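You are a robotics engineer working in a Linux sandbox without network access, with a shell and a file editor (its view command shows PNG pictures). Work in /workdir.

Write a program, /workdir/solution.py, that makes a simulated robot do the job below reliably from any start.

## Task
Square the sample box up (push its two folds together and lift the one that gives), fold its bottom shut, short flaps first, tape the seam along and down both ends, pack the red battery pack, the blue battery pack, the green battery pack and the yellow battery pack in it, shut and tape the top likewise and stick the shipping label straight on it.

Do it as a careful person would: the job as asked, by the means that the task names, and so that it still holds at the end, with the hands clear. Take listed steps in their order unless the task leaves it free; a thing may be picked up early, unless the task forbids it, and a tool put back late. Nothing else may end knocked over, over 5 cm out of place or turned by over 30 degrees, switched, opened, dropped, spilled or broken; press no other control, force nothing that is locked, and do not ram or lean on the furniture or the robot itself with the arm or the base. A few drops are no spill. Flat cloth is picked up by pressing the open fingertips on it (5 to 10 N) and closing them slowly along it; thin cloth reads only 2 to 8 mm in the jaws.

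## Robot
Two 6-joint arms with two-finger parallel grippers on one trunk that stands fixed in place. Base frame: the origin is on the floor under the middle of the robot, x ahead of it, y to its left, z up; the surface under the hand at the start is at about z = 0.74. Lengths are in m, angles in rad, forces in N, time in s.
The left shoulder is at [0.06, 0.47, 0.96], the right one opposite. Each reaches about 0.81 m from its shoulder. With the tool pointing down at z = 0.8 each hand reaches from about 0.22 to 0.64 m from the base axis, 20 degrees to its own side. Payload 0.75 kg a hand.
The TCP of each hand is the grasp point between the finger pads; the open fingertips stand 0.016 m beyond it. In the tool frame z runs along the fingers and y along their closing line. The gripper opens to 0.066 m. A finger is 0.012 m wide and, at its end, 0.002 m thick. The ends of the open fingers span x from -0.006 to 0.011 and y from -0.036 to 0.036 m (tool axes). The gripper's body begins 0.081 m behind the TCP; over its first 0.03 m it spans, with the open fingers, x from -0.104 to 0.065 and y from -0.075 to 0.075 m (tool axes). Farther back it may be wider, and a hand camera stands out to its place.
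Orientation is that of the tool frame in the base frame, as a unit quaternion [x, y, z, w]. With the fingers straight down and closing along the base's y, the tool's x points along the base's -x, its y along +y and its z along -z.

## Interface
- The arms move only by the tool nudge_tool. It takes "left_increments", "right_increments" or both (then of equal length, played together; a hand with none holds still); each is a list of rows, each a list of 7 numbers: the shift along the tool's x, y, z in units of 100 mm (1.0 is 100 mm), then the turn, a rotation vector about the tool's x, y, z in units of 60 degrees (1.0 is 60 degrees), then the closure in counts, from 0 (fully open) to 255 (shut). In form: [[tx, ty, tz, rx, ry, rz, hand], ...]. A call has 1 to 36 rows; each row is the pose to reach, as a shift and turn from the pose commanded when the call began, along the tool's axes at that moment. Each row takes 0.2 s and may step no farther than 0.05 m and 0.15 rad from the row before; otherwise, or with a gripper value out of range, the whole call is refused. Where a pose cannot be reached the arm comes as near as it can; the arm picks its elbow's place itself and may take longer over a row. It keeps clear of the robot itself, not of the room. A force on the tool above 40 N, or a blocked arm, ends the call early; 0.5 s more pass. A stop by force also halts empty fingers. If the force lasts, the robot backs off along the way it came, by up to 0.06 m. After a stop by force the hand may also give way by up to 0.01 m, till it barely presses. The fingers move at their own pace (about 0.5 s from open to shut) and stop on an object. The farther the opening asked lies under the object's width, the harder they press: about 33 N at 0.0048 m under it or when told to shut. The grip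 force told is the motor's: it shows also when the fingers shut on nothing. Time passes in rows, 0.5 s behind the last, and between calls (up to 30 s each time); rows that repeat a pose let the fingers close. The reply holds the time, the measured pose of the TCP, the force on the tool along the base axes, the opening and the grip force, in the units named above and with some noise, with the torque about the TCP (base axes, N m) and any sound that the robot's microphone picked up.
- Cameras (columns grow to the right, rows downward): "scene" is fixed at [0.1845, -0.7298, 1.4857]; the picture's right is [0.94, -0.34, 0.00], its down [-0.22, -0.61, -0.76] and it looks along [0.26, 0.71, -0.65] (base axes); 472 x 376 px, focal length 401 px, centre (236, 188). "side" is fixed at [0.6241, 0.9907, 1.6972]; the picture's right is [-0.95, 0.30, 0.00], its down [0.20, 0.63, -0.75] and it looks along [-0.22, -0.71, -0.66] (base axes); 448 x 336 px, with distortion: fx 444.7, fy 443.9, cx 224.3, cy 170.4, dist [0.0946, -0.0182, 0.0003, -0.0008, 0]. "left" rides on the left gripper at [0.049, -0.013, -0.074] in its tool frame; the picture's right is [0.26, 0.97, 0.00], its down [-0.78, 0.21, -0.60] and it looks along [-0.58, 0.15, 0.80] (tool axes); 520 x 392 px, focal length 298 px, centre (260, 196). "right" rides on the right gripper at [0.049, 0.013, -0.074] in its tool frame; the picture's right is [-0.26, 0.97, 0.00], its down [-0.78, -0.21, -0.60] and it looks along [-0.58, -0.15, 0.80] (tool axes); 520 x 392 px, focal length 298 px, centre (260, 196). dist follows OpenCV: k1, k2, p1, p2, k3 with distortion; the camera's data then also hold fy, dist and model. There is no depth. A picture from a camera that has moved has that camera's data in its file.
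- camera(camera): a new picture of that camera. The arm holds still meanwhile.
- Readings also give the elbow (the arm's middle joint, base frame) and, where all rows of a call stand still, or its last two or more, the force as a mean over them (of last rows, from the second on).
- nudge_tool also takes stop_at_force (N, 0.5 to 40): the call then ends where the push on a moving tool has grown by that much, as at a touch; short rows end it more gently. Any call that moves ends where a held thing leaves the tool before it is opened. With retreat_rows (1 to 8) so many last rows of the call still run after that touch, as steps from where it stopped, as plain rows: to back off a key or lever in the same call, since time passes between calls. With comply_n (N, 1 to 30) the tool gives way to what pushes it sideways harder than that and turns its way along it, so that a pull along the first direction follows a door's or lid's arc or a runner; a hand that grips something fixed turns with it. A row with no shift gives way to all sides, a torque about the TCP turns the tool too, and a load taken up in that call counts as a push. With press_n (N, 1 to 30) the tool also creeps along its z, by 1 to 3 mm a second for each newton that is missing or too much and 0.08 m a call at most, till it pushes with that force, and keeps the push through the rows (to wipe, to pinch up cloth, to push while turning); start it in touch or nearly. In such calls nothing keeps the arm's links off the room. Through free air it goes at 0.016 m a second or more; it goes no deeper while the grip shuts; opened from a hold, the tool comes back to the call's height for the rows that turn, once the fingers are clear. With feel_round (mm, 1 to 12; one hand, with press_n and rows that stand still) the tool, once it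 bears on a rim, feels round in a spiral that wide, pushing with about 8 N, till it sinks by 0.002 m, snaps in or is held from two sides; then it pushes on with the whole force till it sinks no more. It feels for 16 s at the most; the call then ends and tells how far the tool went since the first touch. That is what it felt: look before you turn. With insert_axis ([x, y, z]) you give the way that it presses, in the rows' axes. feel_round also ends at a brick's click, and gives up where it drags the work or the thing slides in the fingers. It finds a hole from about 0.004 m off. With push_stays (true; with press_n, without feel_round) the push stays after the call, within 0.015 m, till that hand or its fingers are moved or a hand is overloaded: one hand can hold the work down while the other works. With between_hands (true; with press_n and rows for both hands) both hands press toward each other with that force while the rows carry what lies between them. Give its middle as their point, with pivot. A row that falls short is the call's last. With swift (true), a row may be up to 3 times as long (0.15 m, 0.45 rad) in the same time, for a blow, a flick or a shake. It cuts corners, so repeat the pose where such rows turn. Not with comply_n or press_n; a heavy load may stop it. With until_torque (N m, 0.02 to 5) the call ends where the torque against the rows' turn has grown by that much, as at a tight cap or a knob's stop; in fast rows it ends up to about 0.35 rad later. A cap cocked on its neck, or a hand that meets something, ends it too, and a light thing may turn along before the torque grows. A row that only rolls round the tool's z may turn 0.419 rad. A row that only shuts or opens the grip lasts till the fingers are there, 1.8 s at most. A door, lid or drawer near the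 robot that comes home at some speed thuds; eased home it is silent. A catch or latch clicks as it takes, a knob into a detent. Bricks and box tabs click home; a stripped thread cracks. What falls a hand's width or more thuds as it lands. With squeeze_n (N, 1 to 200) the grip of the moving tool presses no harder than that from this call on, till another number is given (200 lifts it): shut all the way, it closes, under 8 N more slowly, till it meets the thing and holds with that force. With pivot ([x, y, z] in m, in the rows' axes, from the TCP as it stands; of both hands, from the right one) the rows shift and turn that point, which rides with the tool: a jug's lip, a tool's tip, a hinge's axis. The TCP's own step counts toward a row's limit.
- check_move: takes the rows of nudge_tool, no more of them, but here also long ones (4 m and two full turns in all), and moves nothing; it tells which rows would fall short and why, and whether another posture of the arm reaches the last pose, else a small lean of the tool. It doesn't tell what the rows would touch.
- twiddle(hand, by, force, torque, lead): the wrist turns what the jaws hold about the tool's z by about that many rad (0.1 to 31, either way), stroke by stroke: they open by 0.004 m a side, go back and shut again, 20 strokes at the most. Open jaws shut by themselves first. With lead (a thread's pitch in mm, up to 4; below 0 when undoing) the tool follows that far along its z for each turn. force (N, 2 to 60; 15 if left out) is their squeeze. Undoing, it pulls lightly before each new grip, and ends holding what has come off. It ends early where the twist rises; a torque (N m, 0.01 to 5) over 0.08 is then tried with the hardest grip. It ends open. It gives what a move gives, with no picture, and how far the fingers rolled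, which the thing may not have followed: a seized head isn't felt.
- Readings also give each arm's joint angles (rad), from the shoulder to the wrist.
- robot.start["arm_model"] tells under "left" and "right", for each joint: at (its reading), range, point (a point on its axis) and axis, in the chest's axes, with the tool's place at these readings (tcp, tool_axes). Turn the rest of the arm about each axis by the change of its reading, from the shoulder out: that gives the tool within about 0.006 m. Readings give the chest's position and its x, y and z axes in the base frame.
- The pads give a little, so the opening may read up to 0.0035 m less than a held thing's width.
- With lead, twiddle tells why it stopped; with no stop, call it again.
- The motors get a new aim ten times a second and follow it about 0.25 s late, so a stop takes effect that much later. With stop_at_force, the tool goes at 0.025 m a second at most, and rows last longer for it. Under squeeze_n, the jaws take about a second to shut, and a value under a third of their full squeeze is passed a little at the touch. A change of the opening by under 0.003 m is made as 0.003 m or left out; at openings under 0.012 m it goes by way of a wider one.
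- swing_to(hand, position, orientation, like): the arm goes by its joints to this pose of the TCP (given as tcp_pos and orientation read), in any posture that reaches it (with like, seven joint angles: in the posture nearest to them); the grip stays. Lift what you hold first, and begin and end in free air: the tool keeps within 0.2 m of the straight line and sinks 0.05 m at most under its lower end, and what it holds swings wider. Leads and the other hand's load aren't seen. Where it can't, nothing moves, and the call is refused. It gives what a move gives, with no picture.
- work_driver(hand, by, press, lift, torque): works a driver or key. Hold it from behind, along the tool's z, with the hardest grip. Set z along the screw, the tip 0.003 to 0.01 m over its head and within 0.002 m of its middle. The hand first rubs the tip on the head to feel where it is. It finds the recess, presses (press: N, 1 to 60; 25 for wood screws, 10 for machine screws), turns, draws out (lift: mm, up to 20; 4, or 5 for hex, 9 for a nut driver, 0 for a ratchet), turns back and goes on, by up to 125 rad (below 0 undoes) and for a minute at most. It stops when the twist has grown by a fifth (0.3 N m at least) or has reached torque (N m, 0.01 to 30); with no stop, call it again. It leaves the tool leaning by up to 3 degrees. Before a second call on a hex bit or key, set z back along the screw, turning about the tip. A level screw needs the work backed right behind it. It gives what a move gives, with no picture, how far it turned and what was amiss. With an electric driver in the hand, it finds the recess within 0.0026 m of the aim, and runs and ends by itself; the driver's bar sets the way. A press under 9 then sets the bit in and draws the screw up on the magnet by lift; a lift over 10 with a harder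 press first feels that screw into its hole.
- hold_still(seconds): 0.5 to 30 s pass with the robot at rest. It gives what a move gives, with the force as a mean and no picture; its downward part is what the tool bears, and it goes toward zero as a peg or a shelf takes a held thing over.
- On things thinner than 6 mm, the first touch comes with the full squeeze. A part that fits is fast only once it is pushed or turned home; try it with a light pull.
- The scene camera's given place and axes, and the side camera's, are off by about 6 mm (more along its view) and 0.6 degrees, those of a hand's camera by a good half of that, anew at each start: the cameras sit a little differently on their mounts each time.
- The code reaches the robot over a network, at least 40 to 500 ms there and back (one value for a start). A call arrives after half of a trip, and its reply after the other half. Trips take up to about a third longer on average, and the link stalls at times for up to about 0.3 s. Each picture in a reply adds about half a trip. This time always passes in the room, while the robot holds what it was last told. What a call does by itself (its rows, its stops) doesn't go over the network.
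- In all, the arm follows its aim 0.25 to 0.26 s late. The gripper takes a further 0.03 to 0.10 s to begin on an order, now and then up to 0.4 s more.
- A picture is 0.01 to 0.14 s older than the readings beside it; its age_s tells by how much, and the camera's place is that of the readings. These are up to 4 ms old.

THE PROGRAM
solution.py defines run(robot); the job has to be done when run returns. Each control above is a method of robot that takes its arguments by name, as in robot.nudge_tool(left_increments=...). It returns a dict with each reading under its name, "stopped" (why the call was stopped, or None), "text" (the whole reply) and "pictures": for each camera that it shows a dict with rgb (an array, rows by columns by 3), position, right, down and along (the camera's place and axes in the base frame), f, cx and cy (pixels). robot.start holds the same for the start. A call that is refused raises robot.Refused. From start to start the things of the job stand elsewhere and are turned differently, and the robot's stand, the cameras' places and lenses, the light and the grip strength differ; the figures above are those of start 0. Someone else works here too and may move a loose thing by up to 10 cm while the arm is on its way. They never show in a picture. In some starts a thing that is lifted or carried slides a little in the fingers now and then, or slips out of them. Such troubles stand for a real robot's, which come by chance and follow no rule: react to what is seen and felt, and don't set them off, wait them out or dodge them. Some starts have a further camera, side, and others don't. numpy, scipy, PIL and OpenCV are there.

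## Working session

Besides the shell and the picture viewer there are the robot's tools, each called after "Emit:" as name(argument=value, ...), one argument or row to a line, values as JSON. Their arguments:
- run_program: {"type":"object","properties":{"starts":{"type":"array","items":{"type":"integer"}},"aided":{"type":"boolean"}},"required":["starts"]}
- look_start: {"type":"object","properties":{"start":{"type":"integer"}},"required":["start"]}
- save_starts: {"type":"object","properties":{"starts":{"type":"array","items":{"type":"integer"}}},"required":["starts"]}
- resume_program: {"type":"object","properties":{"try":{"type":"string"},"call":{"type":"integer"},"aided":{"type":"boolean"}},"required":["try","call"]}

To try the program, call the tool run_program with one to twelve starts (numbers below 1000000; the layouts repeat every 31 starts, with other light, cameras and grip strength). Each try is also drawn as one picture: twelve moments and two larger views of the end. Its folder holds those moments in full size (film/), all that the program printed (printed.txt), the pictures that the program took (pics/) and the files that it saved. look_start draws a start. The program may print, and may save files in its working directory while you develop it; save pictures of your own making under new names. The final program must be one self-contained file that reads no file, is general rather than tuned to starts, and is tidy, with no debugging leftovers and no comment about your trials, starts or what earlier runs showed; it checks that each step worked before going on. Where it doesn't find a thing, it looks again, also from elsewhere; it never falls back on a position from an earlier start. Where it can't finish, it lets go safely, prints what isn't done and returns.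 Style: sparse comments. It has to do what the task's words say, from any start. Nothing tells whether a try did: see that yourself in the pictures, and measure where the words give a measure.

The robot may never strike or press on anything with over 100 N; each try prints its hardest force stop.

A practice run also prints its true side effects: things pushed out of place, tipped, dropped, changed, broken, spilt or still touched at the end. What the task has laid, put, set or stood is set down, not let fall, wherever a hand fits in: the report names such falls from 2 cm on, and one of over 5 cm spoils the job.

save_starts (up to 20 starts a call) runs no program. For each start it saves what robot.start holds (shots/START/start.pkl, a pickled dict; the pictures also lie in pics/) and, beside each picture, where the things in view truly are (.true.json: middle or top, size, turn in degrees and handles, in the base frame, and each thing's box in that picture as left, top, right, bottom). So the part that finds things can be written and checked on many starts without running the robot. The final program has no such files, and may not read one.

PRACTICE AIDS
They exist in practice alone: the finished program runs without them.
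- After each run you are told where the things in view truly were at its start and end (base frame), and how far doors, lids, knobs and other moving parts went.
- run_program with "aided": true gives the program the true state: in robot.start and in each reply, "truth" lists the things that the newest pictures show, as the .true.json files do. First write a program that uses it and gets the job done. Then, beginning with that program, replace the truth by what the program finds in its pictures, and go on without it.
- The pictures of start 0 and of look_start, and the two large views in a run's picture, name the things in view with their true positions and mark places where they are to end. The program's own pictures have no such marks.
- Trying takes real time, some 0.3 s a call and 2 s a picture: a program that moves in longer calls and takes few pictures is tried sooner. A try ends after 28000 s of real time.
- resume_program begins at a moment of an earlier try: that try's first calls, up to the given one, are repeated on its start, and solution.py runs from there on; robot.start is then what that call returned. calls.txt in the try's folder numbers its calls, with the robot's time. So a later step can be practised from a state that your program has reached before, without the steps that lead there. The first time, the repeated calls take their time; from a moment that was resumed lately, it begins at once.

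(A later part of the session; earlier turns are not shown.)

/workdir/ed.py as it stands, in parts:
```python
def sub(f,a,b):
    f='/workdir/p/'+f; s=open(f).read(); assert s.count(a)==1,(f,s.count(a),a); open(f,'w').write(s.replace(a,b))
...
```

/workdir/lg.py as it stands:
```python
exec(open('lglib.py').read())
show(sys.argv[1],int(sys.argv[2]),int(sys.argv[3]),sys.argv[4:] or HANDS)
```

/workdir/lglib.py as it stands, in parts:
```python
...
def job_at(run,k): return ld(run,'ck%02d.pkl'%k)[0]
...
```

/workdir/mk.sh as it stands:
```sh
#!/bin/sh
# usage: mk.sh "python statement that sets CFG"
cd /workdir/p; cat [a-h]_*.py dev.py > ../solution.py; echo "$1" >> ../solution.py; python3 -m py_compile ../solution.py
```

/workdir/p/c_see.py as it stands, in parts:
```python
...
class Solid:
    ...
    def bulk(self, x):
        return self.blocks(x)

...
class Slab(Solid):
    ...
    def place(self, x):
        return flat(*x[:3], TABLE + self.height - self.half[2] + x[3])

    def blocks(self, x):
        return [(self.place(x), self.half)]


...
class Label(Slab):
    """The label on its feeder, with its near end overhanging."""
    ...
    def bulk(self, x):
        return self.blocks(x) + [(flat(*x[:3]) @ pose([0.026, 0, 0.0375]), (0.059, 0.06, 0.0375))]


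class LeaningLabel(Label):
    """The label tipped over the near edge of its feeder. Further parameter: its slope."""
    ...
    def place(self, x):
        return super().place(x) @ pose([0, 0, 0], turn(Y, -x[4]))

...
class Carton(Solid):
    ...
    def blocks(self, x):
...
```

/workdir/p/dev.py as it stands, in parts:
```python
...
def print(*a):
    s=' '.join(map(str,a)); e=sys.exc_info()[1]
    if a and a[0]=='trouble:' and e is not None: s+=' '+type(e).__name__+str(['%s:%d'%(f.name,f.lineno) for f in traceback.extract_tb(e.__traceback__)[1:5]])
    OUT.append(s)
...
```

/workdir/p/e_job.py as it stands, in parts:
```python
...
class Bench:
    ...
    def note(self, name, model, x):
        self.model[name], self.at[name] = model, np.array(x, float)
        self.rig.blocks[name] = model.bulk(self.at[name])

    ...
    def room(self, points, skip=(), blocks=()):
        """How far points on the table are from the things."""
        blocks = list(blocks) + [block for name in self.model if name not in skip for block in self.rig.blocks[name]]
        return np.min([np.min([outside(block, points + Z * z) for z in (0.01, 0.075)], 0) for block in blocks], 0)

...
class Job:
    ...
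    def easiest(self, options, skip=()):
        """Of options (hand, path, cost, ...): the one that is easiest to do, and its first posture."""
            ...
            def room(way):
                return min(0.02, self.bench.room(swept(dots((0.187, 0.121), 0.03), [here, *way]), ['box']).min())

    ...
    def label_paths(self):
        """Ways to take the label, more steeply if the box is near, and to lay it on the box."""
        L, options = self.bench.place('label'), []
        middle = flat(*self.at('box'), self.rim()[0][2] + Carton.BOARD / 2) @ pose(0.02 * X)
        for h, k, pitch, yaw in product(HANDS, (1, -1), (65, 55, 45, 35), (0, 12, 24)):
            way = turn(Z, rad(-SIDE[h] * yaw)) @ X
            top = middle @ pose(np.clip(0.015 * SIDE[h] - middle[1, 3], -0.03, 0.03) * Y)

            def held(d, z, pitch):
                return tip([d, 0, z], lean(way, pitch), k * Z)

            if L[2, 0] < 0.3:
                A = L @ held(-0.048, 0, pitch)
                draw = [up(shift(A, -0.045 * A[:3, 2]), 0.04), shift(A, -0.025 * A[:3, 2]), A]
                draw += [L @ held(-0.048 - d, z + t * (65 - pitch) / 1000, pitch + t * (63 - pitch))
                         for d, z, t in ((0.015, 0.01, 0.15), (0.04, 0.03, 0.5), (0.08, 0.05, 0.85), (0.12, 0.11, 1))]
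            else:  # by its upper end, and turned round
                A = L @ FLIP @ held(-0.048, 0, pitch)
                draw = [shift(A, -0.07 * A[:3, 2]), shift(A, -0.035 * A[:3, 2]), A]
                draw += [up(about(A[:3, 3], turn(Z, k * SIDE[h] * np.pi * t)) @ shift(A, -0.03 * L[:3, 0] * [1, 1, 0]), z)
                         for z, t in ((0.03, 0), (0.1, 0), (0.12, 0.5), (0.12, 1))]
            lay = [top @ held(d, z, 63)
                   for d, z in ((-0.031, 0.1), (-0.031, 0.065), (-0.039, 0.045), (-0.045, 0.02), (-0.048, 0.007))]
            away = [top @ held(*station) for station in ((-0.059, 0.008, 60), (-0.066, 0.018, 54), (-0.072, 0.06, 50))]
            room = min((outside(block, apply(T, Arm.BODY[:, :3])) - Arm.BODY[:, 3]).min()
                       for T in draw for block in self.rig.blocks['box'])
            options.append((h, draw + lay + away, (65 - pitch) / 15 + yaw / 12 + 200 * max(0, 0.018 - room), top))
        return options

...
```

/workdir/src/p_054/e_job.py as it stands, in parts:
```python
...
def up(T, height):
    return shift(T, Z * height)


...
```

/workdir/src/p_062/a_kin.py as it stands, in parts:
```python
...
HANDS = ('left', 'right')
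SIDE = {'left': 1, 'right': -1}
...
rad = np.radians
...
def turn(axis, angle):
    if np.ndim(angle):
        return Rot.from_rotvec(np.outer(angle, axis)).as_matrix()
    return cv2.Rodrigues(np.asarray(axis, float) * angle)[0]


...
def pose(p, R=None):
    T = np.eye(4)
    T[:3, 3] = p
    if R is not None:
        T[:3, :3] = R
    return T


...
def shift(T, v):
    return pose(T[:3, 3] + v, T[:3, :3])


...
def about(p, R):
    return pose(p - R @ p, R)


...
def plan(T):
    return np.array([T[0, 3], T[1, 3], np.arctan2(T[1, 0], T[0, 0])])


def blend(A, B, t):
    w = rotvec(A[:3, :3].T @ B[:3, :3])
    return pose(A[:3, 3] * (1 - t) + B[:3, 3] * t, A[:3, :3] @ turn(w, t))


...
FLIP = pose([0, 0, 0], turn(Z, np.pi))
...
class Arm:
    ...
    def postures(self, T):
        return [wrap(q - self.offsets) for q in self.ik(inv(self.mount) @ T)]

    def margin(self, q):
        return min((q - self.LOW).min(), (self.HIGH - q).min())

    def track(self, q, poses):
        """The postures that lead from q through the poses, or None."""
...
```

```bash
cd /workdir; cat > t67.py <<'E'
exec(open('lglib.py').read())
job=job_at('066_start134',22); b=job.bench; rig=job.rig
b.note('label',LeaningLabel(job.label_home),[0.5504,-0.062,rad(13),-0.02,rad(66)])
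print(b.place('label'),job.label_home)
for h,path,cost,top in job.label_paths():
    arm=rig.arm[h]; s='%s cost %.1f z %s y %s tcp %s:'%(h,cost,path[2][:3,2].round(2),path[2][:3,1].round(1),path[2][:3,3].round(3))
    for q in arm.postures(path[0]):
        n=max([k for k in range(1,len(path)+1) if (Q:=arm.track(q,path[:1]+[blend(A,B,t) for A,B in zip(path[:k],path[1:k]) for t in np.linspace(0,1,5)[1:]])) is not None and arm.margin(Q)>0.025],default=0)
        s+=' %d(%.3f)'%(n,rig.room(h,q)[0])
    print(s)
E
python3 t67.py | cut -c1-150; sed -n '/^class Arm/,$p' p/a_kin.py | head -60
```

```text
[[ 0.3963 -0.225  -0.8901  0.5504]
 [ 0.0915  0.9744 -0.2055 -0.062 ]
 [ 0.9135  0.      0.4067  0.7947]
 [ 0.      0.      0.      1.    ]] [ 0.5957 -0.054   0.2278 -0.0003]
left cost 0.0 z [ 0.02  0.   -1.  ] y [-1.  -0.2 -0. ] tcp [ 0.568 -0.055  0.855]:
left cost 1.0 z [-0.02  0.19 -0.98] y [-1.  -0.1 -0. ] tcp [ 0.569 -0.058  0.855]:
left cost 2.0 z [-0.03  0.37 -0.93] y [-1.  -0.1  0. ] tcp [ 0.57  -0.061  0.855]:
left cost 0.7 z [ 0.19  0.04 -0.98] y [-1.  -0.2 -0.2] tcp [ 0.566 -0.055  0.854]:
left cost 1.7 z [ 0.15  0.21 -0.97] y [-1.  -0.1 -0.2] tcp [ 0.567 -0.058  0.855]:
left cost 2.7 z [ 0.14  0.37 -0.92] y [-1.   0.  -0.1] tcp [ 0.567 -0.061  0.854]:
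left cost 1.3 z [ 0.35  0.08 -0.93] y [-0.9 -0.2 -0.4] tcp [ 0.563 -0.056  0.854]:
left cost 2.3 z [ 0.32  0.23 -0.92] y [-0.9 -0.1 -0.3] tcp [ 0.564 -0.058  0.854]:
left cost 3.3 z [ 0.31  0.37 -0.88] y [-1.   0.1 -0.3] tcp [ 0.564 -0.061  0.854]:
left cost 2.0 z [ 0.5   0.12 -0.86] y [-0.8 -0.2 -0.5] tcp [ 0.561 -0.057  0.852]:
left cost 3.0 z [ 0.48  0.23 -0.85] y [-0.9 -0.  -0.5] tcp [ 0.561 -0.058  0.853]:
left cost 4.0 z [ 0.47  0.35 -0.81] y [-0.9  0.1 -0.5] tcp [ 0.562 -0.06   0.853]:
left cost 0.0 z [ 0.02  0.   -1.  ] y [1.  0.2 0. ] tcp [ 0.57  -0.061  0.855]:
left cost 1.0 z [-0.02  0.19 -0.98] y [1.  0.1 0. ] tcp [ 0.57  -0.064  0.854]:
left cost 2.0 z [-0.03  0.37 -0.93] y [ 1.   0.1 -0. ] tcp [ 0.57  -0.066  0.852]:
left cost 0.7 z [ 0.19  0.04 -0.98] y [1.  0.2 0.2] tcp [ 0.567 -0.061  0.854]:
left cost 1.7 z [ 0.15  0.21 -0.97] y [1.  0.1 0.2] tcp [ 0.567 -0.064  0.853]:
left cost 2.7 z [ 0.14  0.37 -0.92] y [ 1.  -0.   0.1] tcp [ 0.567 -0.066  0.852]:
left cost 1.3 z [ 0.35  0.08 -0.93] y [0.9 0.2 0.4] tcp [ 0.565 -0.062  0.854]:
left cost 2.3 z [ 0.32  0.23 -0.92] y [0.9 0.1 0.3] tcp [ 0.565 -0.064  0.853]:
left cost 3.3 z [ 0.31  0.37 -0.88] y [ 1.  -0.1  0.3] tcp [ 0.565 -0.066  0.852]:
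left cost 2.0 z [ 0.5   0.12 -0.86] y [0.8 0.2 0.5] tcp [ 0.562 -0.062  0.852]:
left cost 3.0 z [ 0.48  0.23 -0.85] y [0.9 0.  0.5] tcp [ 0.562 -0.064  0.852]:
left cost 4.0 z [ 0.47  0.35 -0.81] y [ 0.9 -0.1  0.5] tcp [ 0.562 -0.066  0.85 ]:
right cost 0.0 z [ 0.02  0.   -1.  ] y [-1.  -0.2 -0. ] tcp [ 0.568 -0.055  0.855]:
right cost 1.0 z [ 0.07 -0.18 -0.98] y [-1.  -0.3 -0. ] tcp [ 0.567 -0.052  0.854]:
right cost 2.0 z [ 0.13 -0.35 -0.93] y [-0.9 -0.4  0. ] tcp [ 0.566 -0.049  0.852]:
right cost 0.7 z [ 0.19  0.04 -0.98] y [-1.  -0.2 -0.2] tcp [ 0.566 -0.055  0.854]:
right cost 1.7 z [ 0.23 -0.12 -0.97] y [-0.9 -0.3 -0.2] tcp [ 0.565 -0.053  0.853]:
right cost 2.7 z [ 0.29 -0.28 -0.92] y [-0.9 -0.4 -0.1] tcp [ 0.564 -0.051  0.852]:
right cost 1.3 z [ 0.35  0.08 -0.93] y [-0.9 -0.2 -0.4] tcp [ 0.563 -0.056  0.854]: 5(0.063) 5(0.063)
right cost 2.3 z [ 0.39 -0.06 -0.92] y [-0.9 -0.4 -0.3] tcp [ 0.562 -0.054  0.853]: 2(0.061) 2(0.061)
right cost 3.3 z [ 0.44 -0.19 -0.88] y [-0.8 -0.5 -0.3] tcp [ 0.561 -0.052  0.852]:
right cost 2.0 z [ 0.5   0.12 -0.86] y [-0.8 -0.2 -0.5] tcp [ 0.561 -0.057  0.852]: 5(0.050) 5(0.050)
right cost 3.0 z [ 0.53  0.   -0.85] y [-0.8 -0.4 -0.5] tcp [ 0.56  -0.055  0.852]: 5(0.049) 5(0.049)
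right cost 4.0 z [ 0.57 -0.11 -0.81] y [-0.7 -0.5 -0.5] tcp [ 0.559 -0.053  0.85 ]: 5(0.047) 5(0.047)
right cost 0.0 z [ 0.02  0.   -1.  ] y [1.  0.2 0. ] tcp [ 0.57  -0.061  0.855]:
right cost 1.0 z [ 0.07 -0.18 -0.98] y [1.  0.3 0. ] tcp [ 0.569 -0.058  0.855]:
right cost 2.0 z [ 0.13 -0.35 -0.93] y [ 0.9  0.4 -0. ] tcp [ 0.568 -0.055  0.855]:
right cost 0.7 z [ 0.19  0.04 -0.98] y [1.  0.2 0.2] tcp [ 0.567 -0.061  0.854]:
right cost 1.7 z [ 0.23 -0.12 -0.97] y [0.9 0.3 0.2] tcp [ 0.567 -0.058  0.855]:
right cost 2.7 z [ 0.29 -0.28 -0.92] y [0.9 0.4 0.1] tcp [ 0.566 -0.056  0.854]:
right cost 1.3 z [ 0.35  0.08 -0.93] y [0.9 0.2 0.4] tcp [ 0.565 -0.062  0.854]: 5(0.063) 5(0.063)
right cost 2.3 z [ 0.39 -0.06 -0.92] y [0.9 0.4 0.3] tcp [ 0.564 -0.059  0.854]: 4(0.061) 4(0.061)
right cost 3.3 z [ 0.44 -0.19 -0.88] y [0.8 0.5 0.3] tcp [ 0.564 -0.057  0.854]:
right cost 2.0 z [ 0.5   0.12 -0.86] y [0.8 0.2 0.5] tcp [ 0.562 -0.062  0.852]: 5(0.050) 5(0.050)
right cost 3.0 z [ 0.53  0.   -0.85] y [0.8 0.4 0.5] tcp [ 0.562 -0.06   0.853]: 5(0.049) 5(0.049)
right cost 4.0 z [ 0.57 -0.11 -0.81] y [0.7 0.5 0.5] tcp [ 0.561 -0.058  0.853]: 6(0.047) 5(0.047)
class Arm:
    """Waist, shoulder, elbow and a spherical wrist, with joint offsets, base error and the camera's place."""
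    UPPER, CRANK, FORE, HAND = 0.30594, 0.1974, 0.30, 0.1998
    LOW = np.array([-3.054, -1.815, 0.32, -3.054, -1.832, -3.054])
    HIGH = np.array([3.054, 1.2217, 3.106, 3.054, 2.199, 3.054])
    STIFFNESS = np.array([72.0, 330, 220, 60, 65, 15])
    SAG = np.array([0, 0.0235, 0.025, 0.094, 0.07, 0])
    DRAG = np.array([0.0045, 0.0018, 0.006, 0.003, 0.0025, 0.005])
    LOADED_DRAG = np.array([0, 0.015, 0.007, 0.02, 0, 0])
    FINGER = np.array([[0.003, 0.002, 0.009, 0.007], [0.003, 0.007, -0.016, 0.015], [0.003, 0.012, -0.046, 0.022]])
    BODY = np.array([[0, -0.055, -0.087, 0.023], [0, 0.055, -0.087, 0.023], [0, 0, -0.095, 0.035],
                     [0.046, 0, -0.092, 0.025], [-0.05, 0, -0.11, 0.024], [-0.083, 0, -0.115, 0.023],
                     [0, 0, -0.14, 0.04], [0, 0, -0.2, 0.045]])

    def __init__(self, hand):
        self.sign = -SIDE[hand]
        self.base = np.array([0.06, 0.47 * SIDE[hand], 0.96])
        self.offsets, self.mount, self.eye = np.zeros(6), np.eye(4), np.eye(4)
        self.point, self.free = TIP, 1
        self.carry()

    def carry(self, balls=(), weight=0.0, centre=TIP):
        self.cargo, self.weight, self.centre = np.reshape(balls, (-1, 4)), weight, centre

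    def frames(self, q):
        q, s = q.T, self.sign
        R1 = turn(Z, s * q[0])
        elbow = self.base + (R1 @ turn(Y, q[1] + self.CRANK))[..., 2] * self.UPPER
        R3 = R1 @ turn(Y, q[1] + q[2])
        R4 = R3 @ turn(Z, s * q[3])
        return elbow, elbow + R3[..., 2] * self.FORE, R1, R3, R4, R4 @ turn(Y, q[4]) @ turn(Z, s * q[5])

    def fk(self, q):
        _, wrist, *_, R = self.frames(q)
        return pose(wrist + R[:, 2] * self.HAND, R)

    def joints(self, q):
        elbow, wrist, R1, R3, R4, R6 = self.frames(q)
        s = self.sign
        return (np.array([self.base, self.base, elbow, wrist, wrist, wrist]),
                np.array([s * Z, R1[:, 1], R1[:, 1], s * R3[:, 2], R4[:, 1], s * R6[:, 2]]))

    def levers(self, q, point):
        """How a point on the tool moves with each joint."""
        points, axes = self.joints(q)
        return np.cross(axes, apply(self.fk(q), point) - points)

    def ik(self, T):
        s = self.sign
        w = T[:3, 3] - T[:3, 2] * self.HAND - self.base
        d = np.linalg.norm(w)
        if not 0.05 < d < self.UPPER + self.FORE - 1e-4:
            return []
        a = np.arccos((d * d + self.UPPER ** 2 - self.FORE ** 2) / (2 * d * self.UPPER))
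        b = np.arccos((d * d + self.FORE ** 2 - self.UPPER ** 2) / (2 * d * self.FORE))
        yaw, slope = np.arctan2(w[1], w[0]), np.arctan2(np.hypot(w[0], w[1]), w[2])
        shoulder = slope - a - self.CRANK
        M = (turn(Z, yaw) @ turn(Y, slope + b)).T @ T[:3, :3]
        bend = np.arccos(np.clip(M[2, 2], -1, 1))
        return [np.array([s * yaw, shoulder, slope + b - shoulder, s * np.arctan2(k * M[1, 2], k * M[0, 2]),
```

```bash
cd /workdir; cat > e.py <<'E'
from ed import *
sub('e_job.py',"""                draw += [up(about(A[:3, 3], turn(Z, k * SIDE[h] * np.pi * t)) @ shift(A, -0.03 * L[:3, 0] * [1, 1, 0]), z)
                         for z, t in ((0.03, 0), (0.1, 0), (0.12, 0.5), (0.12, 1))]
""","""                draw += [shift(A, z * Z - d * X) @ pose([0, 0, 0], turn(Z, spin * np.pi * t))
                         for d, z, t in ((0.005, 0.03, 0), (0.05, 0.09, 0), (0.1, 0.115, 0.5), (0.14, 0.115, 1))]
""")
sub('e_job.py',"""        for h, k, pitch, yaw in product(HANDS, (1, -1), (65, 55, 45, 35), (0, 12, 24)):
""","""        spins = [0] if L[2, 0] < 0.3 else [1, -1]
        for h, k, pitch, yaw, spin in product(HANDS, (1, -1), (65, 55, 45, 35), (0, 12, 24), spins):
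""")
sub('e_job.py',"            if L[2, 0] < 0.3:\n","            if not spin:\n")
E
python3 e.py; cat > t67.py <<'E'
exec(open('lglib.py').read())
job=job_at('066_start134',22); b=job.bench; rig=job.rig; h0=job.label_home.copy()
for y,yaw,slope in product((-0.06,0,0.05,0.12),(-12,0,13),(66,50)):
    home=np.array([0.6 if y<0 else 0.612,y,rad(yaw),0]); m=LeaningLabel(home); rig.blocks['feeder']=Label().bulk(home)[1:]
    T=m.edge@pose([0,0,0],turn(Y,-rad(slope)))@pose(-0.022*X)
    b.note('label',m,np.r_[plan(T),T[2,3]-m.edge[2,3],rad(slope)])
    o,q=job.easiest(job.label_paths(),['label','feeder'])
    print(y,yaw,slope,T[:3,3].round(3),None if not o else (o[0],round(o[2],1),o[1][2][:3,2].round(2),q.round(1)))
E
timeout 500 python3 t67.py | cut -c1-150
```

```text
-0.06 -12 66 [ 0.559 -0.051  0.795] ('right', 2.0, array([ 0.5 , -0.11, -0.86]), array([ 0.9,  0.9,  0.7, -0.5,  1.3,  2.8]))
-0.06 -12 50 [ 0.554 -0.05   0.798] None
-0.06 0 66 [ 0.558 -0.06   0.795] ('right', 2.0, array([ 0.52,  0.  , -0.86]), array([ 0.9,  0.8,  1. , -0.5,  1. ,  2.6]))
-0.06 0 50 [ 0.553 -0.06   0.798] None
-0.06 13 66 [ 0.559 -0.069  0.795] ('right', 1.3, array([ 0.35,  0.08, -0.93]), array([ 0.8,  0.8,  0.8, -0.2,  1.2,  2.1]))
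-0.06 13 50 [ 0.554 -0.071  0.798] None
0 -12 66 [0.571 0.009 0.795] None
0 -12 50 [0.566 0.01  0.798] None
0 0 66 [0.57  0.    0.795] None
0 0 50 [0.565 0.    0.798] None
0 13 66 [ 0.571 -0.009  0.795] None
0 13 50 [ 0.566 -0.011  0.798] None
0.05 -12 66 [0.571 0.059 0.795] ('left', 2.0, array([ 0.5 , -0.11, -0.86]), array([ 0.8,  0.8,  1. , -0.4,  1. ,  2.3]))
0.05 -12 50 [0.566 0.06  0.798] None
0.05 0 66 [0.57  0.05  0.795] ('left', 2.0, array([ 0.52,  0.  , -0.86]), array([ 0.8,  0.9,  0.7, -0.5,  1.2,  2.5]))
0.05 0 50 [0.565 0.05  0.798] None
0.05 13 66 [0.571 0.041 0.795] None
0.05 13 50 [0.566 0.039 0.798] None
0.12 -12 66 [0.571 0.129 0.795] ('left', 1.3, array([ 0.35, -0.07, -0.93]), array([ 0.6,  0.7,  1. , -0.2,  1.1,  2. ]))
0.12 -12 50 [0.566 0.13  0.798] ('left', 2.0, array([ 0.25, -0.05, -0.97]), array([ 0.6,  0.9,  0.6, -0.1,  1.4,  2. ]))
0.12 0 66 [0.57  0.12  0.795] ('left', 1.3, array([ 0.36,  0.  , -0.93]), array([ 0.7,  0.8,  0.9, -0.3,  1.2,  2.3]))
0.12 0 50 [0.565 0.12  0.798] ('left', 2.0, array([ 0.26,  0.  , -0.97]), array([ 0.7,  1. ,  0.4, -0.2,  1.5,  2.2]))
0.12 13 66 [0.571 0.111 0.795] ('left', 2.0, array([ 0.5 ,  0.12, -0.86]), array([ 0.8,  0.8,  1. , -0.5,  1.2,  2.7]))
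0.12 13 50 [0.566 0.109 0.798] None
```

```bash
cd /workdir; cat > e.py <<'E'
from ed import *
sub('e_job.py',"""        spins = [0] if L[2, 0] < 0.3 else [1, -1]
        for h, k, pitch, yaw, spin in product(HANDS, (1, -1), (65, 55, 45, 35), (0, 12, 24), spins):
""","""        pitches, spins = ((65, 55, 45, 35), [0]) if L[2, 0] < 0.3 else ((50, 40, 30, 20), [1, -1])
        for h, k, pitch, yaw, spin in product(HANDS, (1, -1), pitches, (0, 12, 24), spins):
""")
sub('e_job.py',"A = L @ FLIP @ held(-0.048, 0, pitch)","A = L @ FLIP @ held(-0.044, 0, pitch)")
sub('e_job.py',"draw = [shift(A, -0.07 * A[:3, 2]), shift(A, -0.035 * A[:3, 2]), A]","draw = [shift(A, -0.06 * A[:3, 2] - 0.015 * X), shift(A, -0.03 * A[:3, 2]), A]")
E
python3 e.py; timeout 500 python3 t67.py | cut -c1-100
```

```text
-0.06 -12 66 [ 0.559 -0.051  0.795] ('right', 2.3, array([ 0.57, -0.12, -0.81]), array([ 0.9,  0.8, 
-0.06 -12 50 [ 0.554 -0.05   0.798] ('right', 3.0, array([ 0.49, -0.1 , -0.87]), array([ 0.9,  0.9, 
-0.06 0 66 [ 0.558 -0.06   0.795] ('right', 1.7, array([ 0.44,  0.  , -0.9 ]), array([ 0.8,  0.8,  0
-0.06 0 50 [ 0.553 -0.06   0.798] ('right', 3.0, array([ 0.5 ,  0.  , -0.87]), array([ 0.9,  0.8,  1
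-0.06 13 66 [ 0.559 -0.069  0.795] ('right', 1.7, array([ 0.43,  0.1 , -0.9 ]), array([ 0.8,  0.7,  
-0.06 13 50 [ 0.554 -0.071  0.798] ('right', 3.0, array([ 0.49,  0.11, -0.87]), array([ 0.8,  0.7,  
0 -12 66 [0.571 0.009 0.795] ('left', 2.3, array([ 0.57, -0.12, -0.81]), array([ 0.9,  0.9,  0.9, -0
0 -12 50 [0.566 0.01  0.798] None
0 0 66 [0.57  0.    0.795] ('right', np.float64(4.4), array([ 0.72,  0.  , -0.69]), array([ 1. ,  0.
0 0 50 [0.565 0.    0.798] None
0 13 66 [ 0.571 -0.009  0.795] ('right', 2.3, array([ 0.57,  0.13, -0.81]), array([ 0.9,  0.8,  1. ,
0 13 50 [ 0.566 -0.011  0.798] None
0.05 -12 66 [0.571 0.059 0.795] ('left', 2.3, array([ 0.57, -0.12, -0.81]), array([ 0.8,  0.7,  1.2,
0.05 -12 50 [0.566 0.06  0.798] ('left', 3.0, array([ 0.49, -0.1 , -0.87]), array([ 0.8,  0.8,  1. ,
0.05 0 66 [0.57  0.05  0.795] ('left', 2.3, array([ 0.59,  0.  , -0.81]), array([ 0.9,  0.8,  1. , -
0.05 0 50 [0.565 0.05  0.798] ('left', 3.0, array([ 0.5 ,  0.  , -0.87]), array([ 0.8,  0.9,  0.8, -
0.05 13 66 [0.571 0.041 0.795] ('left', np.float64(4.4), array([ 0.7 ,  0.16, -0.69]), array([ 1. , 
0.05 13 50 [0.566 0.039 0.798] None
0.12 -12 66 [0.571 0.129 0.795] ('left', 1.0, array([ 0.27, -0.06, -0.96]), array([ 0.6,  0.8,  0.9,
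0.12 -12 50 [0.566 0.13  0.798] ('left', 2.3, array([ 0.33, -0.07, -0.94]), array([ 0.7,  0.7,  1. ,
0.12 0 66 [0.57  0.12  0.795] ('left', 1.0, array([ 0.28,  0.  , -0.96]), array([ 0.7,  0.8,  0.8, -
0.12 0 50 [0.565 0.12  0.798] ('left', 2.3, array([ 0.34,  0.  , -0.94]), array([ 0.7,  0.8,  0.9, -
0.12 13 66 [0.571 0.111 0.795] ('left', 1.7, array([ 0.43,  0.1 , -0.9 ]), array([ 0.8,  0.8,  0.9, 
0.12 13 50 [0.566 0.109 0.798] ('left', 3.0, array([ 0.49,  0.11, -0.87]), array([ 0.8,  0.8,  1. , 
```

```bash
cd /workdir; ./mk.sh "CFG.update(fix=False,strict=False,resume=['061_start'])"
```

```text
(no output)
```

Emit:
resume_program(
  try="061_start134",
  call=1195,
  aided=true,
)

```text
start 134: the program ran to its end; ended at 3472 s after 192 calls; force stops 0; side effects: none; picture: runs/067_start134/film.png
truly, at the start (base frame, m): battery pack middle [0.319, -0.06, 0.75], turned -1.0 degrees; sample box inside top [0.486, -0.254, 0.818], turned -112.0 degrees; battery pack middle [0.294, 0.108, 0.75], turned -94.0 degrees; battery pack middle [0.473, -0.075, 0.75], turned 0.0 degrees; battery pack middle [0.415, 0.043, 0.75], turned -175.0 degrees; shipping label middle [0.6, -0.054, 0.815], turned -77.0 degrees; sample box back wall middle [0.467, -0.408, 0.751], turned to 178.0 degrees (shut 90.0, open 0.0); sample box back bottom flap middle [0.389, -0.377, 0.751], turned to 0.0 degrees (shut 90.0, open 0.0); clipboard middle [0.5, 0.175, 0.746], turned -88.0 degrees; sample box right wall middle [0.454, -0.441, 0.744], turned to 2.0 degrees (shut 90.0, open 0.0); sample box front bottom flap middle [0.445, -0.238, 0.742], turned to 0.0 degrees (shut 90.0, open 0.0); sample box right bottom flap middle [0.38, -0.411, 0.744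], turned to -0.0 degrees (shut 90.0, open 0.0); sample box left wall middle [0.536, -0.236, 0.748], turned to 2.0 degrees (shut 90.0, open 0.0); sample box back top flap middle [0.545, -0.439, 0.751], turned to 0.0 degrees (shut 90.0, open 0.0); sample box left bottom flap middle [0.462, -0.206, 0.748], turned to 0.0 degrees (shut 90.0, open 0.0); sample box right top flap middle [0.528, -0.47, 0.744], turned to -0.0 degrees (shut 90.0, open 0.0)
truly, at the end (base frame, m): sample box middle [0.374, -0.081, 0.787], turned -176.0 degrees; shipping label middle [0.381, -0.033, 0.836], turned 92.0 degrees; sample box front top flap middle [0.372, -0.043, 0.833], turned to 90.3 degrees (shut 90.0, open 0.0); sample box back top flap middle [0.361, 0.034, 0.833], turned to 90.2 degrees (shut 90.0, open 0.0); sample box back wall middle [0.359, 0.072, 0.787], turned to 92.2 degrees (shut 90.0, open 0.0)
truly, parts that move: sample box back wall turns from 90 (shut) to 0 (open) degrees: 178 at the start, 92.1 to 178 on the way, 92.2 at the end; sample box back bottom flap turns from 90 (shut) to 0 (open) degrees: 0 at the start, 0 to 0 on the way, 0 at the end; sample box right wall turns from 90 (shut) to 0 (open) degrees: 2 at the start, 2 to 87.9 on the way, 87.8 at the end; sample box front bottom flap turns from 90 (shut) to 0 (open) degrees: 0 at the start, 0 to 0 on the way, 0 at the end; sample box right bottom flap turns from 90 (shut) to 0 (open) degrees: -0 at the start, -0 to -0 on the way, -0 at the end; sample box left wall turns from 90 (shut) to 0 (open) degrees: 2 at the start, 2 to 87.9 on the way, 87.8 at the end; sample box back top flap turns from 90 (shut) to 0 (open) degrees: 0 at the start, 0 to 90.3 on the way, 90.2 at the end; sample box left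 bottom flap turns from 90 (shut) to 0 (open) degrees: 0 at the start, 0 to 0 on the way, 0 at the end
['== 22 stick the label on [14] t=3042']
trouble: stopped in row 6 (right hand): the held thing left the tool; the commanded pose is now the measured one Trouble['stick_label:2268', 'lay_label:2304', 'follow:358', 'play:326']
trouble: the label is not on the box Trouble['stick_label:2270']
DONE t=3472
```

```bash
cd /workdir; cut -c1-260 runs/067_start134/out.txt | head -30
```

```text
resumed /workdir/runs/061_start134/ck22.pkl 3018.1 3018.1
  [14] box k=0 looks=1 share 0.45 at 373.2 7.3 5.1 -1.4 -0.1 90.0 90.0 90.0 90.0 | err -2.3 -0.9 -0.2 -1.3 1.8 -0.3 -0.3 -0.1 -0.5
== 22 stick the label on [14] t=3042
  [21] label k=2 looks=2 share 0.93 at 548.3 -59.6 13.5 -19.2 66.2 | err -7.7 -1.6 0.5 3.6 0.0
  [24] label k=0 looks=1 share 0.90 at 548.9 -59.2 13.5 -20.7 66.0 | err -7.1 -1.2 0.5 2.0 0.0
  [35] near label True share 0.96 moved 2.3 0.9 -0.1 -2.1
   [42] ['stick_label:2268', 'lay_label:2304'] stopped in row 6 (right hand): the held thing left the tool; the commanded pose is now the measured one
trouble: stopped in row 6 (right hand): the held thing left the tool; the commanded pose is now the measured one Trouble['stick_label:2268', 'lay_label:2304', 'follow:358', 'play:326']
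  [55] box k=0 looks=1 share 0.47 at 373.1 7.3 5.1 -1.2 -0.0 90.0 90.0 90.0 90.0 | err -2.4 -0.9 -0.2 -1.1 1.8 -0.3 -0.3 -0.1 -0.5
  [61] label k=0 looks=2 share 0.85 at 529.9 -64.5 11.6 -26.8 49.0 | err -5.1 -9.5 -1.4 6.0 0.0
  [64] label k=0 looks=1 share 0.68 at 530.4 -65.7 8.2 -21.5 50.6 | err -4.6 -10.7 -4.8 11.2 0.0
  [75] near label True share 0.37 moved 0.3 -0.3 2.1 -1.9
  [114] label k=2 looks=1 share 0.70 at 578.7 -45.6 10.2 -6.7 61.3 | err 43.7 9.4 -2.8 25.1 0.0
trouble: the label is not on the box Trouble['stick_label:2270']
  [126] box k=0 looks=1 share 0.46 at 373.8 5.1 5.5 -1.3 -0.0 90.0 90.0 90.0 90.0 | err -2.5 -0.9 -0.1 -1.2 2.3 -0.3 -0.3 -0.0 -0.4
  [132] label k=0 looks=2 share 0.78 at 531.2 -64.0 11.9 -26.4 49.6 | err -3.8 -9.0 -1.1 5.4 0.0
  [135] label k=0 looks=1 share 0.81 at 530.9 -61.4 12.4 -29.2 48.8 | err -4.1 -6.4 -0.6 2.6 0.0
  [145] near label True share 0.40 moved 0.5 -0.3 0.2 -1.1
  [185] label k=0 looks=1 share 1.00 at 375.5 -33.5 2.2 1.7 | err -5.5 -0.5 0.2 -1.3
DONE t=3472
```

View /workdir/runs/067_start134/film.png

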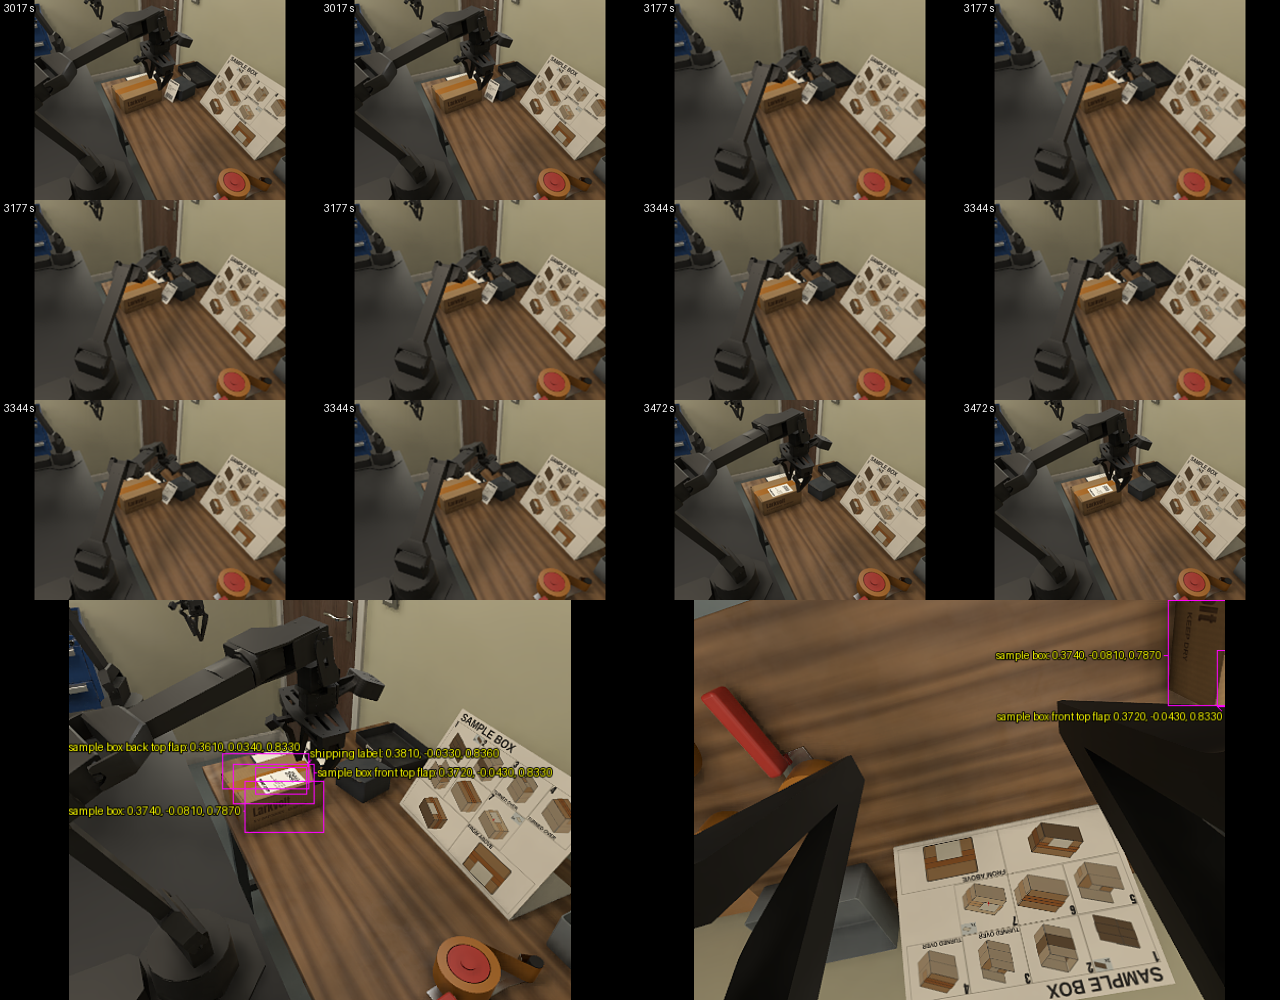

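```bash
cd /workdir; python3 lg.py 067_start134 33 45 right | cut -c1-200;  python3 lg.py 067_start134 73 86 right | cut -c1-200; python3 lg.py 067_start134 143 175 | cut -c1-200
```

```text
33 stick_label:2268,lay_label:2291 | r at [555 -59 858] miss [1 -1 -3] rot [0 0 0] push [0 0 0] F [1 2 0] w 65.9  right wall 88
34 stick_label:2268,lay_label:2291 | r at [554 -59 858] miss [1 -1 -3] rot [0 0 0] push [0 0 0] F [2 1 1] w 65.9  right wall 88
36 stick_label:2268,lay_label:2297 | r at [553 -61 857] miss [0 -3 -4] rot [-1 0 0] push [0 0 0] F [-2 -1 0] w 26.0  right wall 88
37 stick_label:2268,lay_label:2298 | r at [563 -54 830] miss [-4 1 -4] rot [0 0 0] push [0 0 0] F [-4 -4 0] w 26.0  right wall 88
38 stick_label:2268,lay_label:2299 | r at [565 -54 831] miss [-1 1 -3] rot [0 0 0] push [0 0 0] F [-2 -2 0] w 26.0  right wall 88
39 stick_label:2268,lay_label:2299 | r at [566 -56 832] miss [0 -1 -2] rot [0 0 0] push [0 0 0] F [-3 -2 0] w 26.0  right wall 88
40 stick_label:2268,lay_label:2299 | r at [567 -55 835] miss [1 0 1] rot [0 0 0] push [0 0 0] F [-4 -3 0] w 26.0  right wall 88
41 stick_label:2268,lay_label:2300 | r at [563 -53 834] miss [-3 2 0] rot [0 0 0] push [0 0 0] F [-6 -2 3] w 2.8  right wall 88
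42 stick_label:2268,lay_label:2304 | r at [554 -59 877] miss [190 -41 -56] rot [120 19 -124] push [0 0 0] F [-3 -2 0] w 0.0 stopped in row 6 (right hand): the held thing left the tool; the commanded p
44 recover:1307,lift:1319 | r at [535 -64 991] miss [2 -1 16] rot [1 -1 0] push [0 0 0] F [4 4 1] w 0.0  right wall 88
73 stick_label:2268,lay_label:2291 | r at [550 -64 856] miss [2 -1 1] rot [0 0 0] push [0 0 0] F [-2 -2 1] w 65.9  right wall 88
74 stick_label:2268,lay_label:2291 | r at [550 -64 856] miss [2 -1 0] rot [0 0 0] push [0 0 0] F [-4 -2 0] w 65.9  right wall 88
76 stick_label:2268,lay_label:2297 | r at [550 -63 855] miss [3 0 0] rot [0 0 0] push [0 0 0] F [-2 -2 0] w 25.9  right wall 88
77 stick_label:2268,lay_label:2298 | r at [554 -59 826] miss [-4 3 -1] rot [0 0 0] push [0 0 0] F [-4 -5 0] w 25.9  right wall 88
78 stick_label:2268,lay_label:2299 | r at [559 -58 827] miss [1 4 -1] rot [0 0 0] push [0 0 0] F [0 0 1] w 25.9  right wall 88
79 stick_label:2268,lay_label:2299 | r at [556 -64 819] miss [-2 -2 -9] rot [-1 0 0] push [0 0 0] F [0 0 -1] w 25.9  right wall 88
80 stick_label:2268,lay_label:2299 | r at [556 -65 821] miss [-2 -3 -6] rot [-1 1 0] push [0 0 0] F [-2 -1 -1] w 25.9  right wall 88
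81 stick_label:2268,lay_label:2300 | r at [558 -63 822] miss [0 -1 -6] rot [0 0 0] push [0 0 0] F [2 3 0] w 0.0  right wall 88
82 stick_label:2268,lay_label:2304 | r at [453 -69 948] miss [89 -51 15] rot [51 41 -59] push [0 0 0] F [2 3 1] w 0.0  right wall 88
83 stick_label:2268,lay_label:2304 | r at [366 -20 939] miss [1 -2 6] rot [0 0 -1] push [0 0 0] F [0 0 1] w 0.0  right wall 88
84 stick_label:2268,lay_label:2306 | r at [366 -18 936] miss [1 0 3] rot [0 0 0] push [0 0 0] F [0 1 1] w 0.0  right wall 88
85 stick_label:2268,lay_label:2306 | r at [365 -18 934] miss [1 0 0] rot [0 0 0] push [0 0 0] F [-1 -1 0] w 0.0  right wall 88
86 stick_label:2268,lay_label:2307 | r at [349 -21 838] miss [1 -1 -2] rot [0 0 0] push [0 0 0] F [0 0 1] w 0.0  right wall 88
143 stick_label:2268,lay_label:2291 | r at [550 -58 842] miss [0 -1 -5] rot [0 0 0] push [0 0 0] F [2 2 0] w 65.8  right wall 88
144 stick_label:2268,lay_label:2291 | r at [549 -58 842] miss [0 -1 -5] rot [0 0 0] push [0 0 0] F [2 2 0] w 65.8  right wall 88
146 stick_label:2268,lay_label:2297 | r at [548 -59 842] miss [-2 -2 -5] rot [0 1 0] push [0 0 0] F [0 0 -1] w 25.8  right wall 88
147 stick_label:2268,lay_label:2298 | r at [556 -55 819] miss [-3 0 0] rot [0 0 0] push [0 0 0] F [-5 -5 -1] w 25.8  right wall 88
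148 stick_label:2268,lay_label:2299 | r at [558 -54 819] miss [-1 1 0] rot [0 0 0] push [0 0 0] F [-4 -4 0] w 25.8  right wall 88
149 stick_label:2268,lay_label:2299 | r at [561 -54 818] miss [1 1 0] rot [0 0 0] push [0 0 0] F [-5 -4 1] w 25.8  right wall 88
150 stick_label:2268,lay_label:2299 | r at [560 -55 818] miss [1 0 0] rot [0 0 0] push [0 0 0] F [-2 -3 1] w 25.8  right wall 88
151 stick_label:2268,lay_label:2300 | r at [558 -56 819] miss [-1 0 0] rot [0 0 0] push [0 0 0] F [-5 -4 0] w 0.0  right wall 88
152 stick_label:2268,lay_label:2304 | r at [455 -61 934] miss [90 -43 0] rot [47 44 -57] push [0 0 0] F [3 4 0] w 0.0  right wall 88
153 stick_label:2268,lay_label:2304 | r at [366 -18 934] miss [2 0 1] rot [0 0 0] push [0 0 0] F [1 0 0] w 0.0  right wall 88
154 stick_label:2268,lay_label:2306 | r at [366 -19 932] miss [1 -2 -1] rot [0 0 0] push [0 0 0] F [0 0 2] w 0.0  right wall 88
155 stick_label:2268,lay_label:2306 | r at [365 -19 930] miss [0 -1 -3] rot [0 0 0] push [0 0 0] F [0 0 0] w 0.0  right wall 88
156 stick_label:2268,lay_label:2306 | r at [365 -18 929] miss [0 0 -4] rot [0 0 0] push [0 0 0] F [1 2 -1] w 0.0  right wall 88
157 stick_label:2268,lay_label:2307 | r at [347 -19 844] miss [-1 1 4] rot [0 0 0] push [0 0 0] F [-1 0 0] w 0.0  right wall 88
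158 stick_label:2268,lay_label:2308 | r at [346 -20 840] miss [-2 -1 -1] rot [0 0 0] push [0 0 0] F [-1 -1 0] w 0.0  right wall 88
159 stick_label:2268,lay_label:2309 | l at [425 -14 888] miss [-6 -2 -5] rot [0 0 0] push [0 0 0] F [-3 3 0] w 0.0  right wall 88
160 stick_label:2268,lay_label:2310 | l at [430 -15 837] miss [-6 -4 3] rot [-1 0 0] push [0 0 -7] F [-2 2 16] w 0.0  right wall 88
161 stick_label:2268,lay_label:2310 | l at [430 -12 841] miss [-6 -1 -5] rot [0 0 0] push [0 0 0] F [0 0 -2] w 0.0  right wall 88
162 stick_label:2268,lay_label:2311 | l at [398 -17 838] miss [-2 -3 5] rot [-1 0 0] push [0 0 -7] F [-2 4 17] w 0.0  right wall 88
163 stick_label:2268,lay_label:2312 | r at [348 -21 839] miss [0 -1 -1] rot [0 0 0] push [0 0 0] F [0 1 3] w 9.5  right wall 88
164 stick_label:2268,lay_label:2313 | r at [327 -23 895] miss [3 -1 1] rot [0 0 0] push [0 0 0] F [1 1 -2] w 9.9  right wall 88
165 stick_label:2268,lay_label:2314 | l at [426 -13 847] miss [-5 -1 -7] rot [0 0 0] push [0 0 0] F [-4 3 0] w 0.0  right wall 88
166 stick_label:2268,lay_label:2315 | r at [303 -378 1098] miss [1 0 -1] rot [0 0 0] push [0 0 0] F [2 0 1] w 65.9  right wall 88
167 stick_label:2268,lay_label:2316 | l at [365 -21 837] miss [-6 -4 4] rot [-1 0 0] push [0 0 -7] F [-2 3 16] w 0.0  right wall 88
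168 stick_label:2268,lay_label:2316 | l at [364 -19 841] miss [-7 -1 -5] rot [1 0 -1] push [0 0 0] F [0 1 -1] w 0.0  right wall 88
169 stick_label:2268,lay_label:2316 | l at [345 -21 837] miss [-5 -2 4] rot [-1 0 0] push [0 0 -7] F [-2 5 16] w 0.0  right wall 88
170 stick_label:2268,lay_label:2316 | l at [342 -20 840] miss [-8 0 -5] rot [0 0 0] push [0 0 0] F [0 1 -1] w 0.0  right wall 88
171 stick_label:2268,lay_label:2316 | l at [341 4 836] miss [-7 -1 3] rot [0 0 0] push [0 0 -7] F [-4 7 19] w 0.0  right wall 88
172 stick_label:2268,lay_label:2316 | l at [341 7 839] miss [-7 1 -7] rot [1 0 0] push [0 0 0] F [-1 0 -3] w 0.0  right wall 88
173 stick_label:2268,lay_label:2316 | l at [347 -47 837] miss [-5 -3 4] rot [-1 0 0] push [0 0 -7] F [-2 5 16] w 0.0  right wall 88
174 stick_label:2268,lay_label:2316 | l at [347 -46 839] miss [-6 -2 -6] rot [0 0 -1] push [0 0 0] F [0 1 -2] w 0.0  right wall 88
175 stick_label:2268,lay_label:2316 | l at [436 -37 836] miss [-7 -1 2] rot [0 0 -1] push [0 0 -7] F [-6 8 17] w 0.0  right wall 88
```

```bash
cd /workdir; rm -rf src/p_062; cp -r p src/p_068; ./mk.sh "CFG.update(fix=False,strict=False)"
```

```text
(no output)
```

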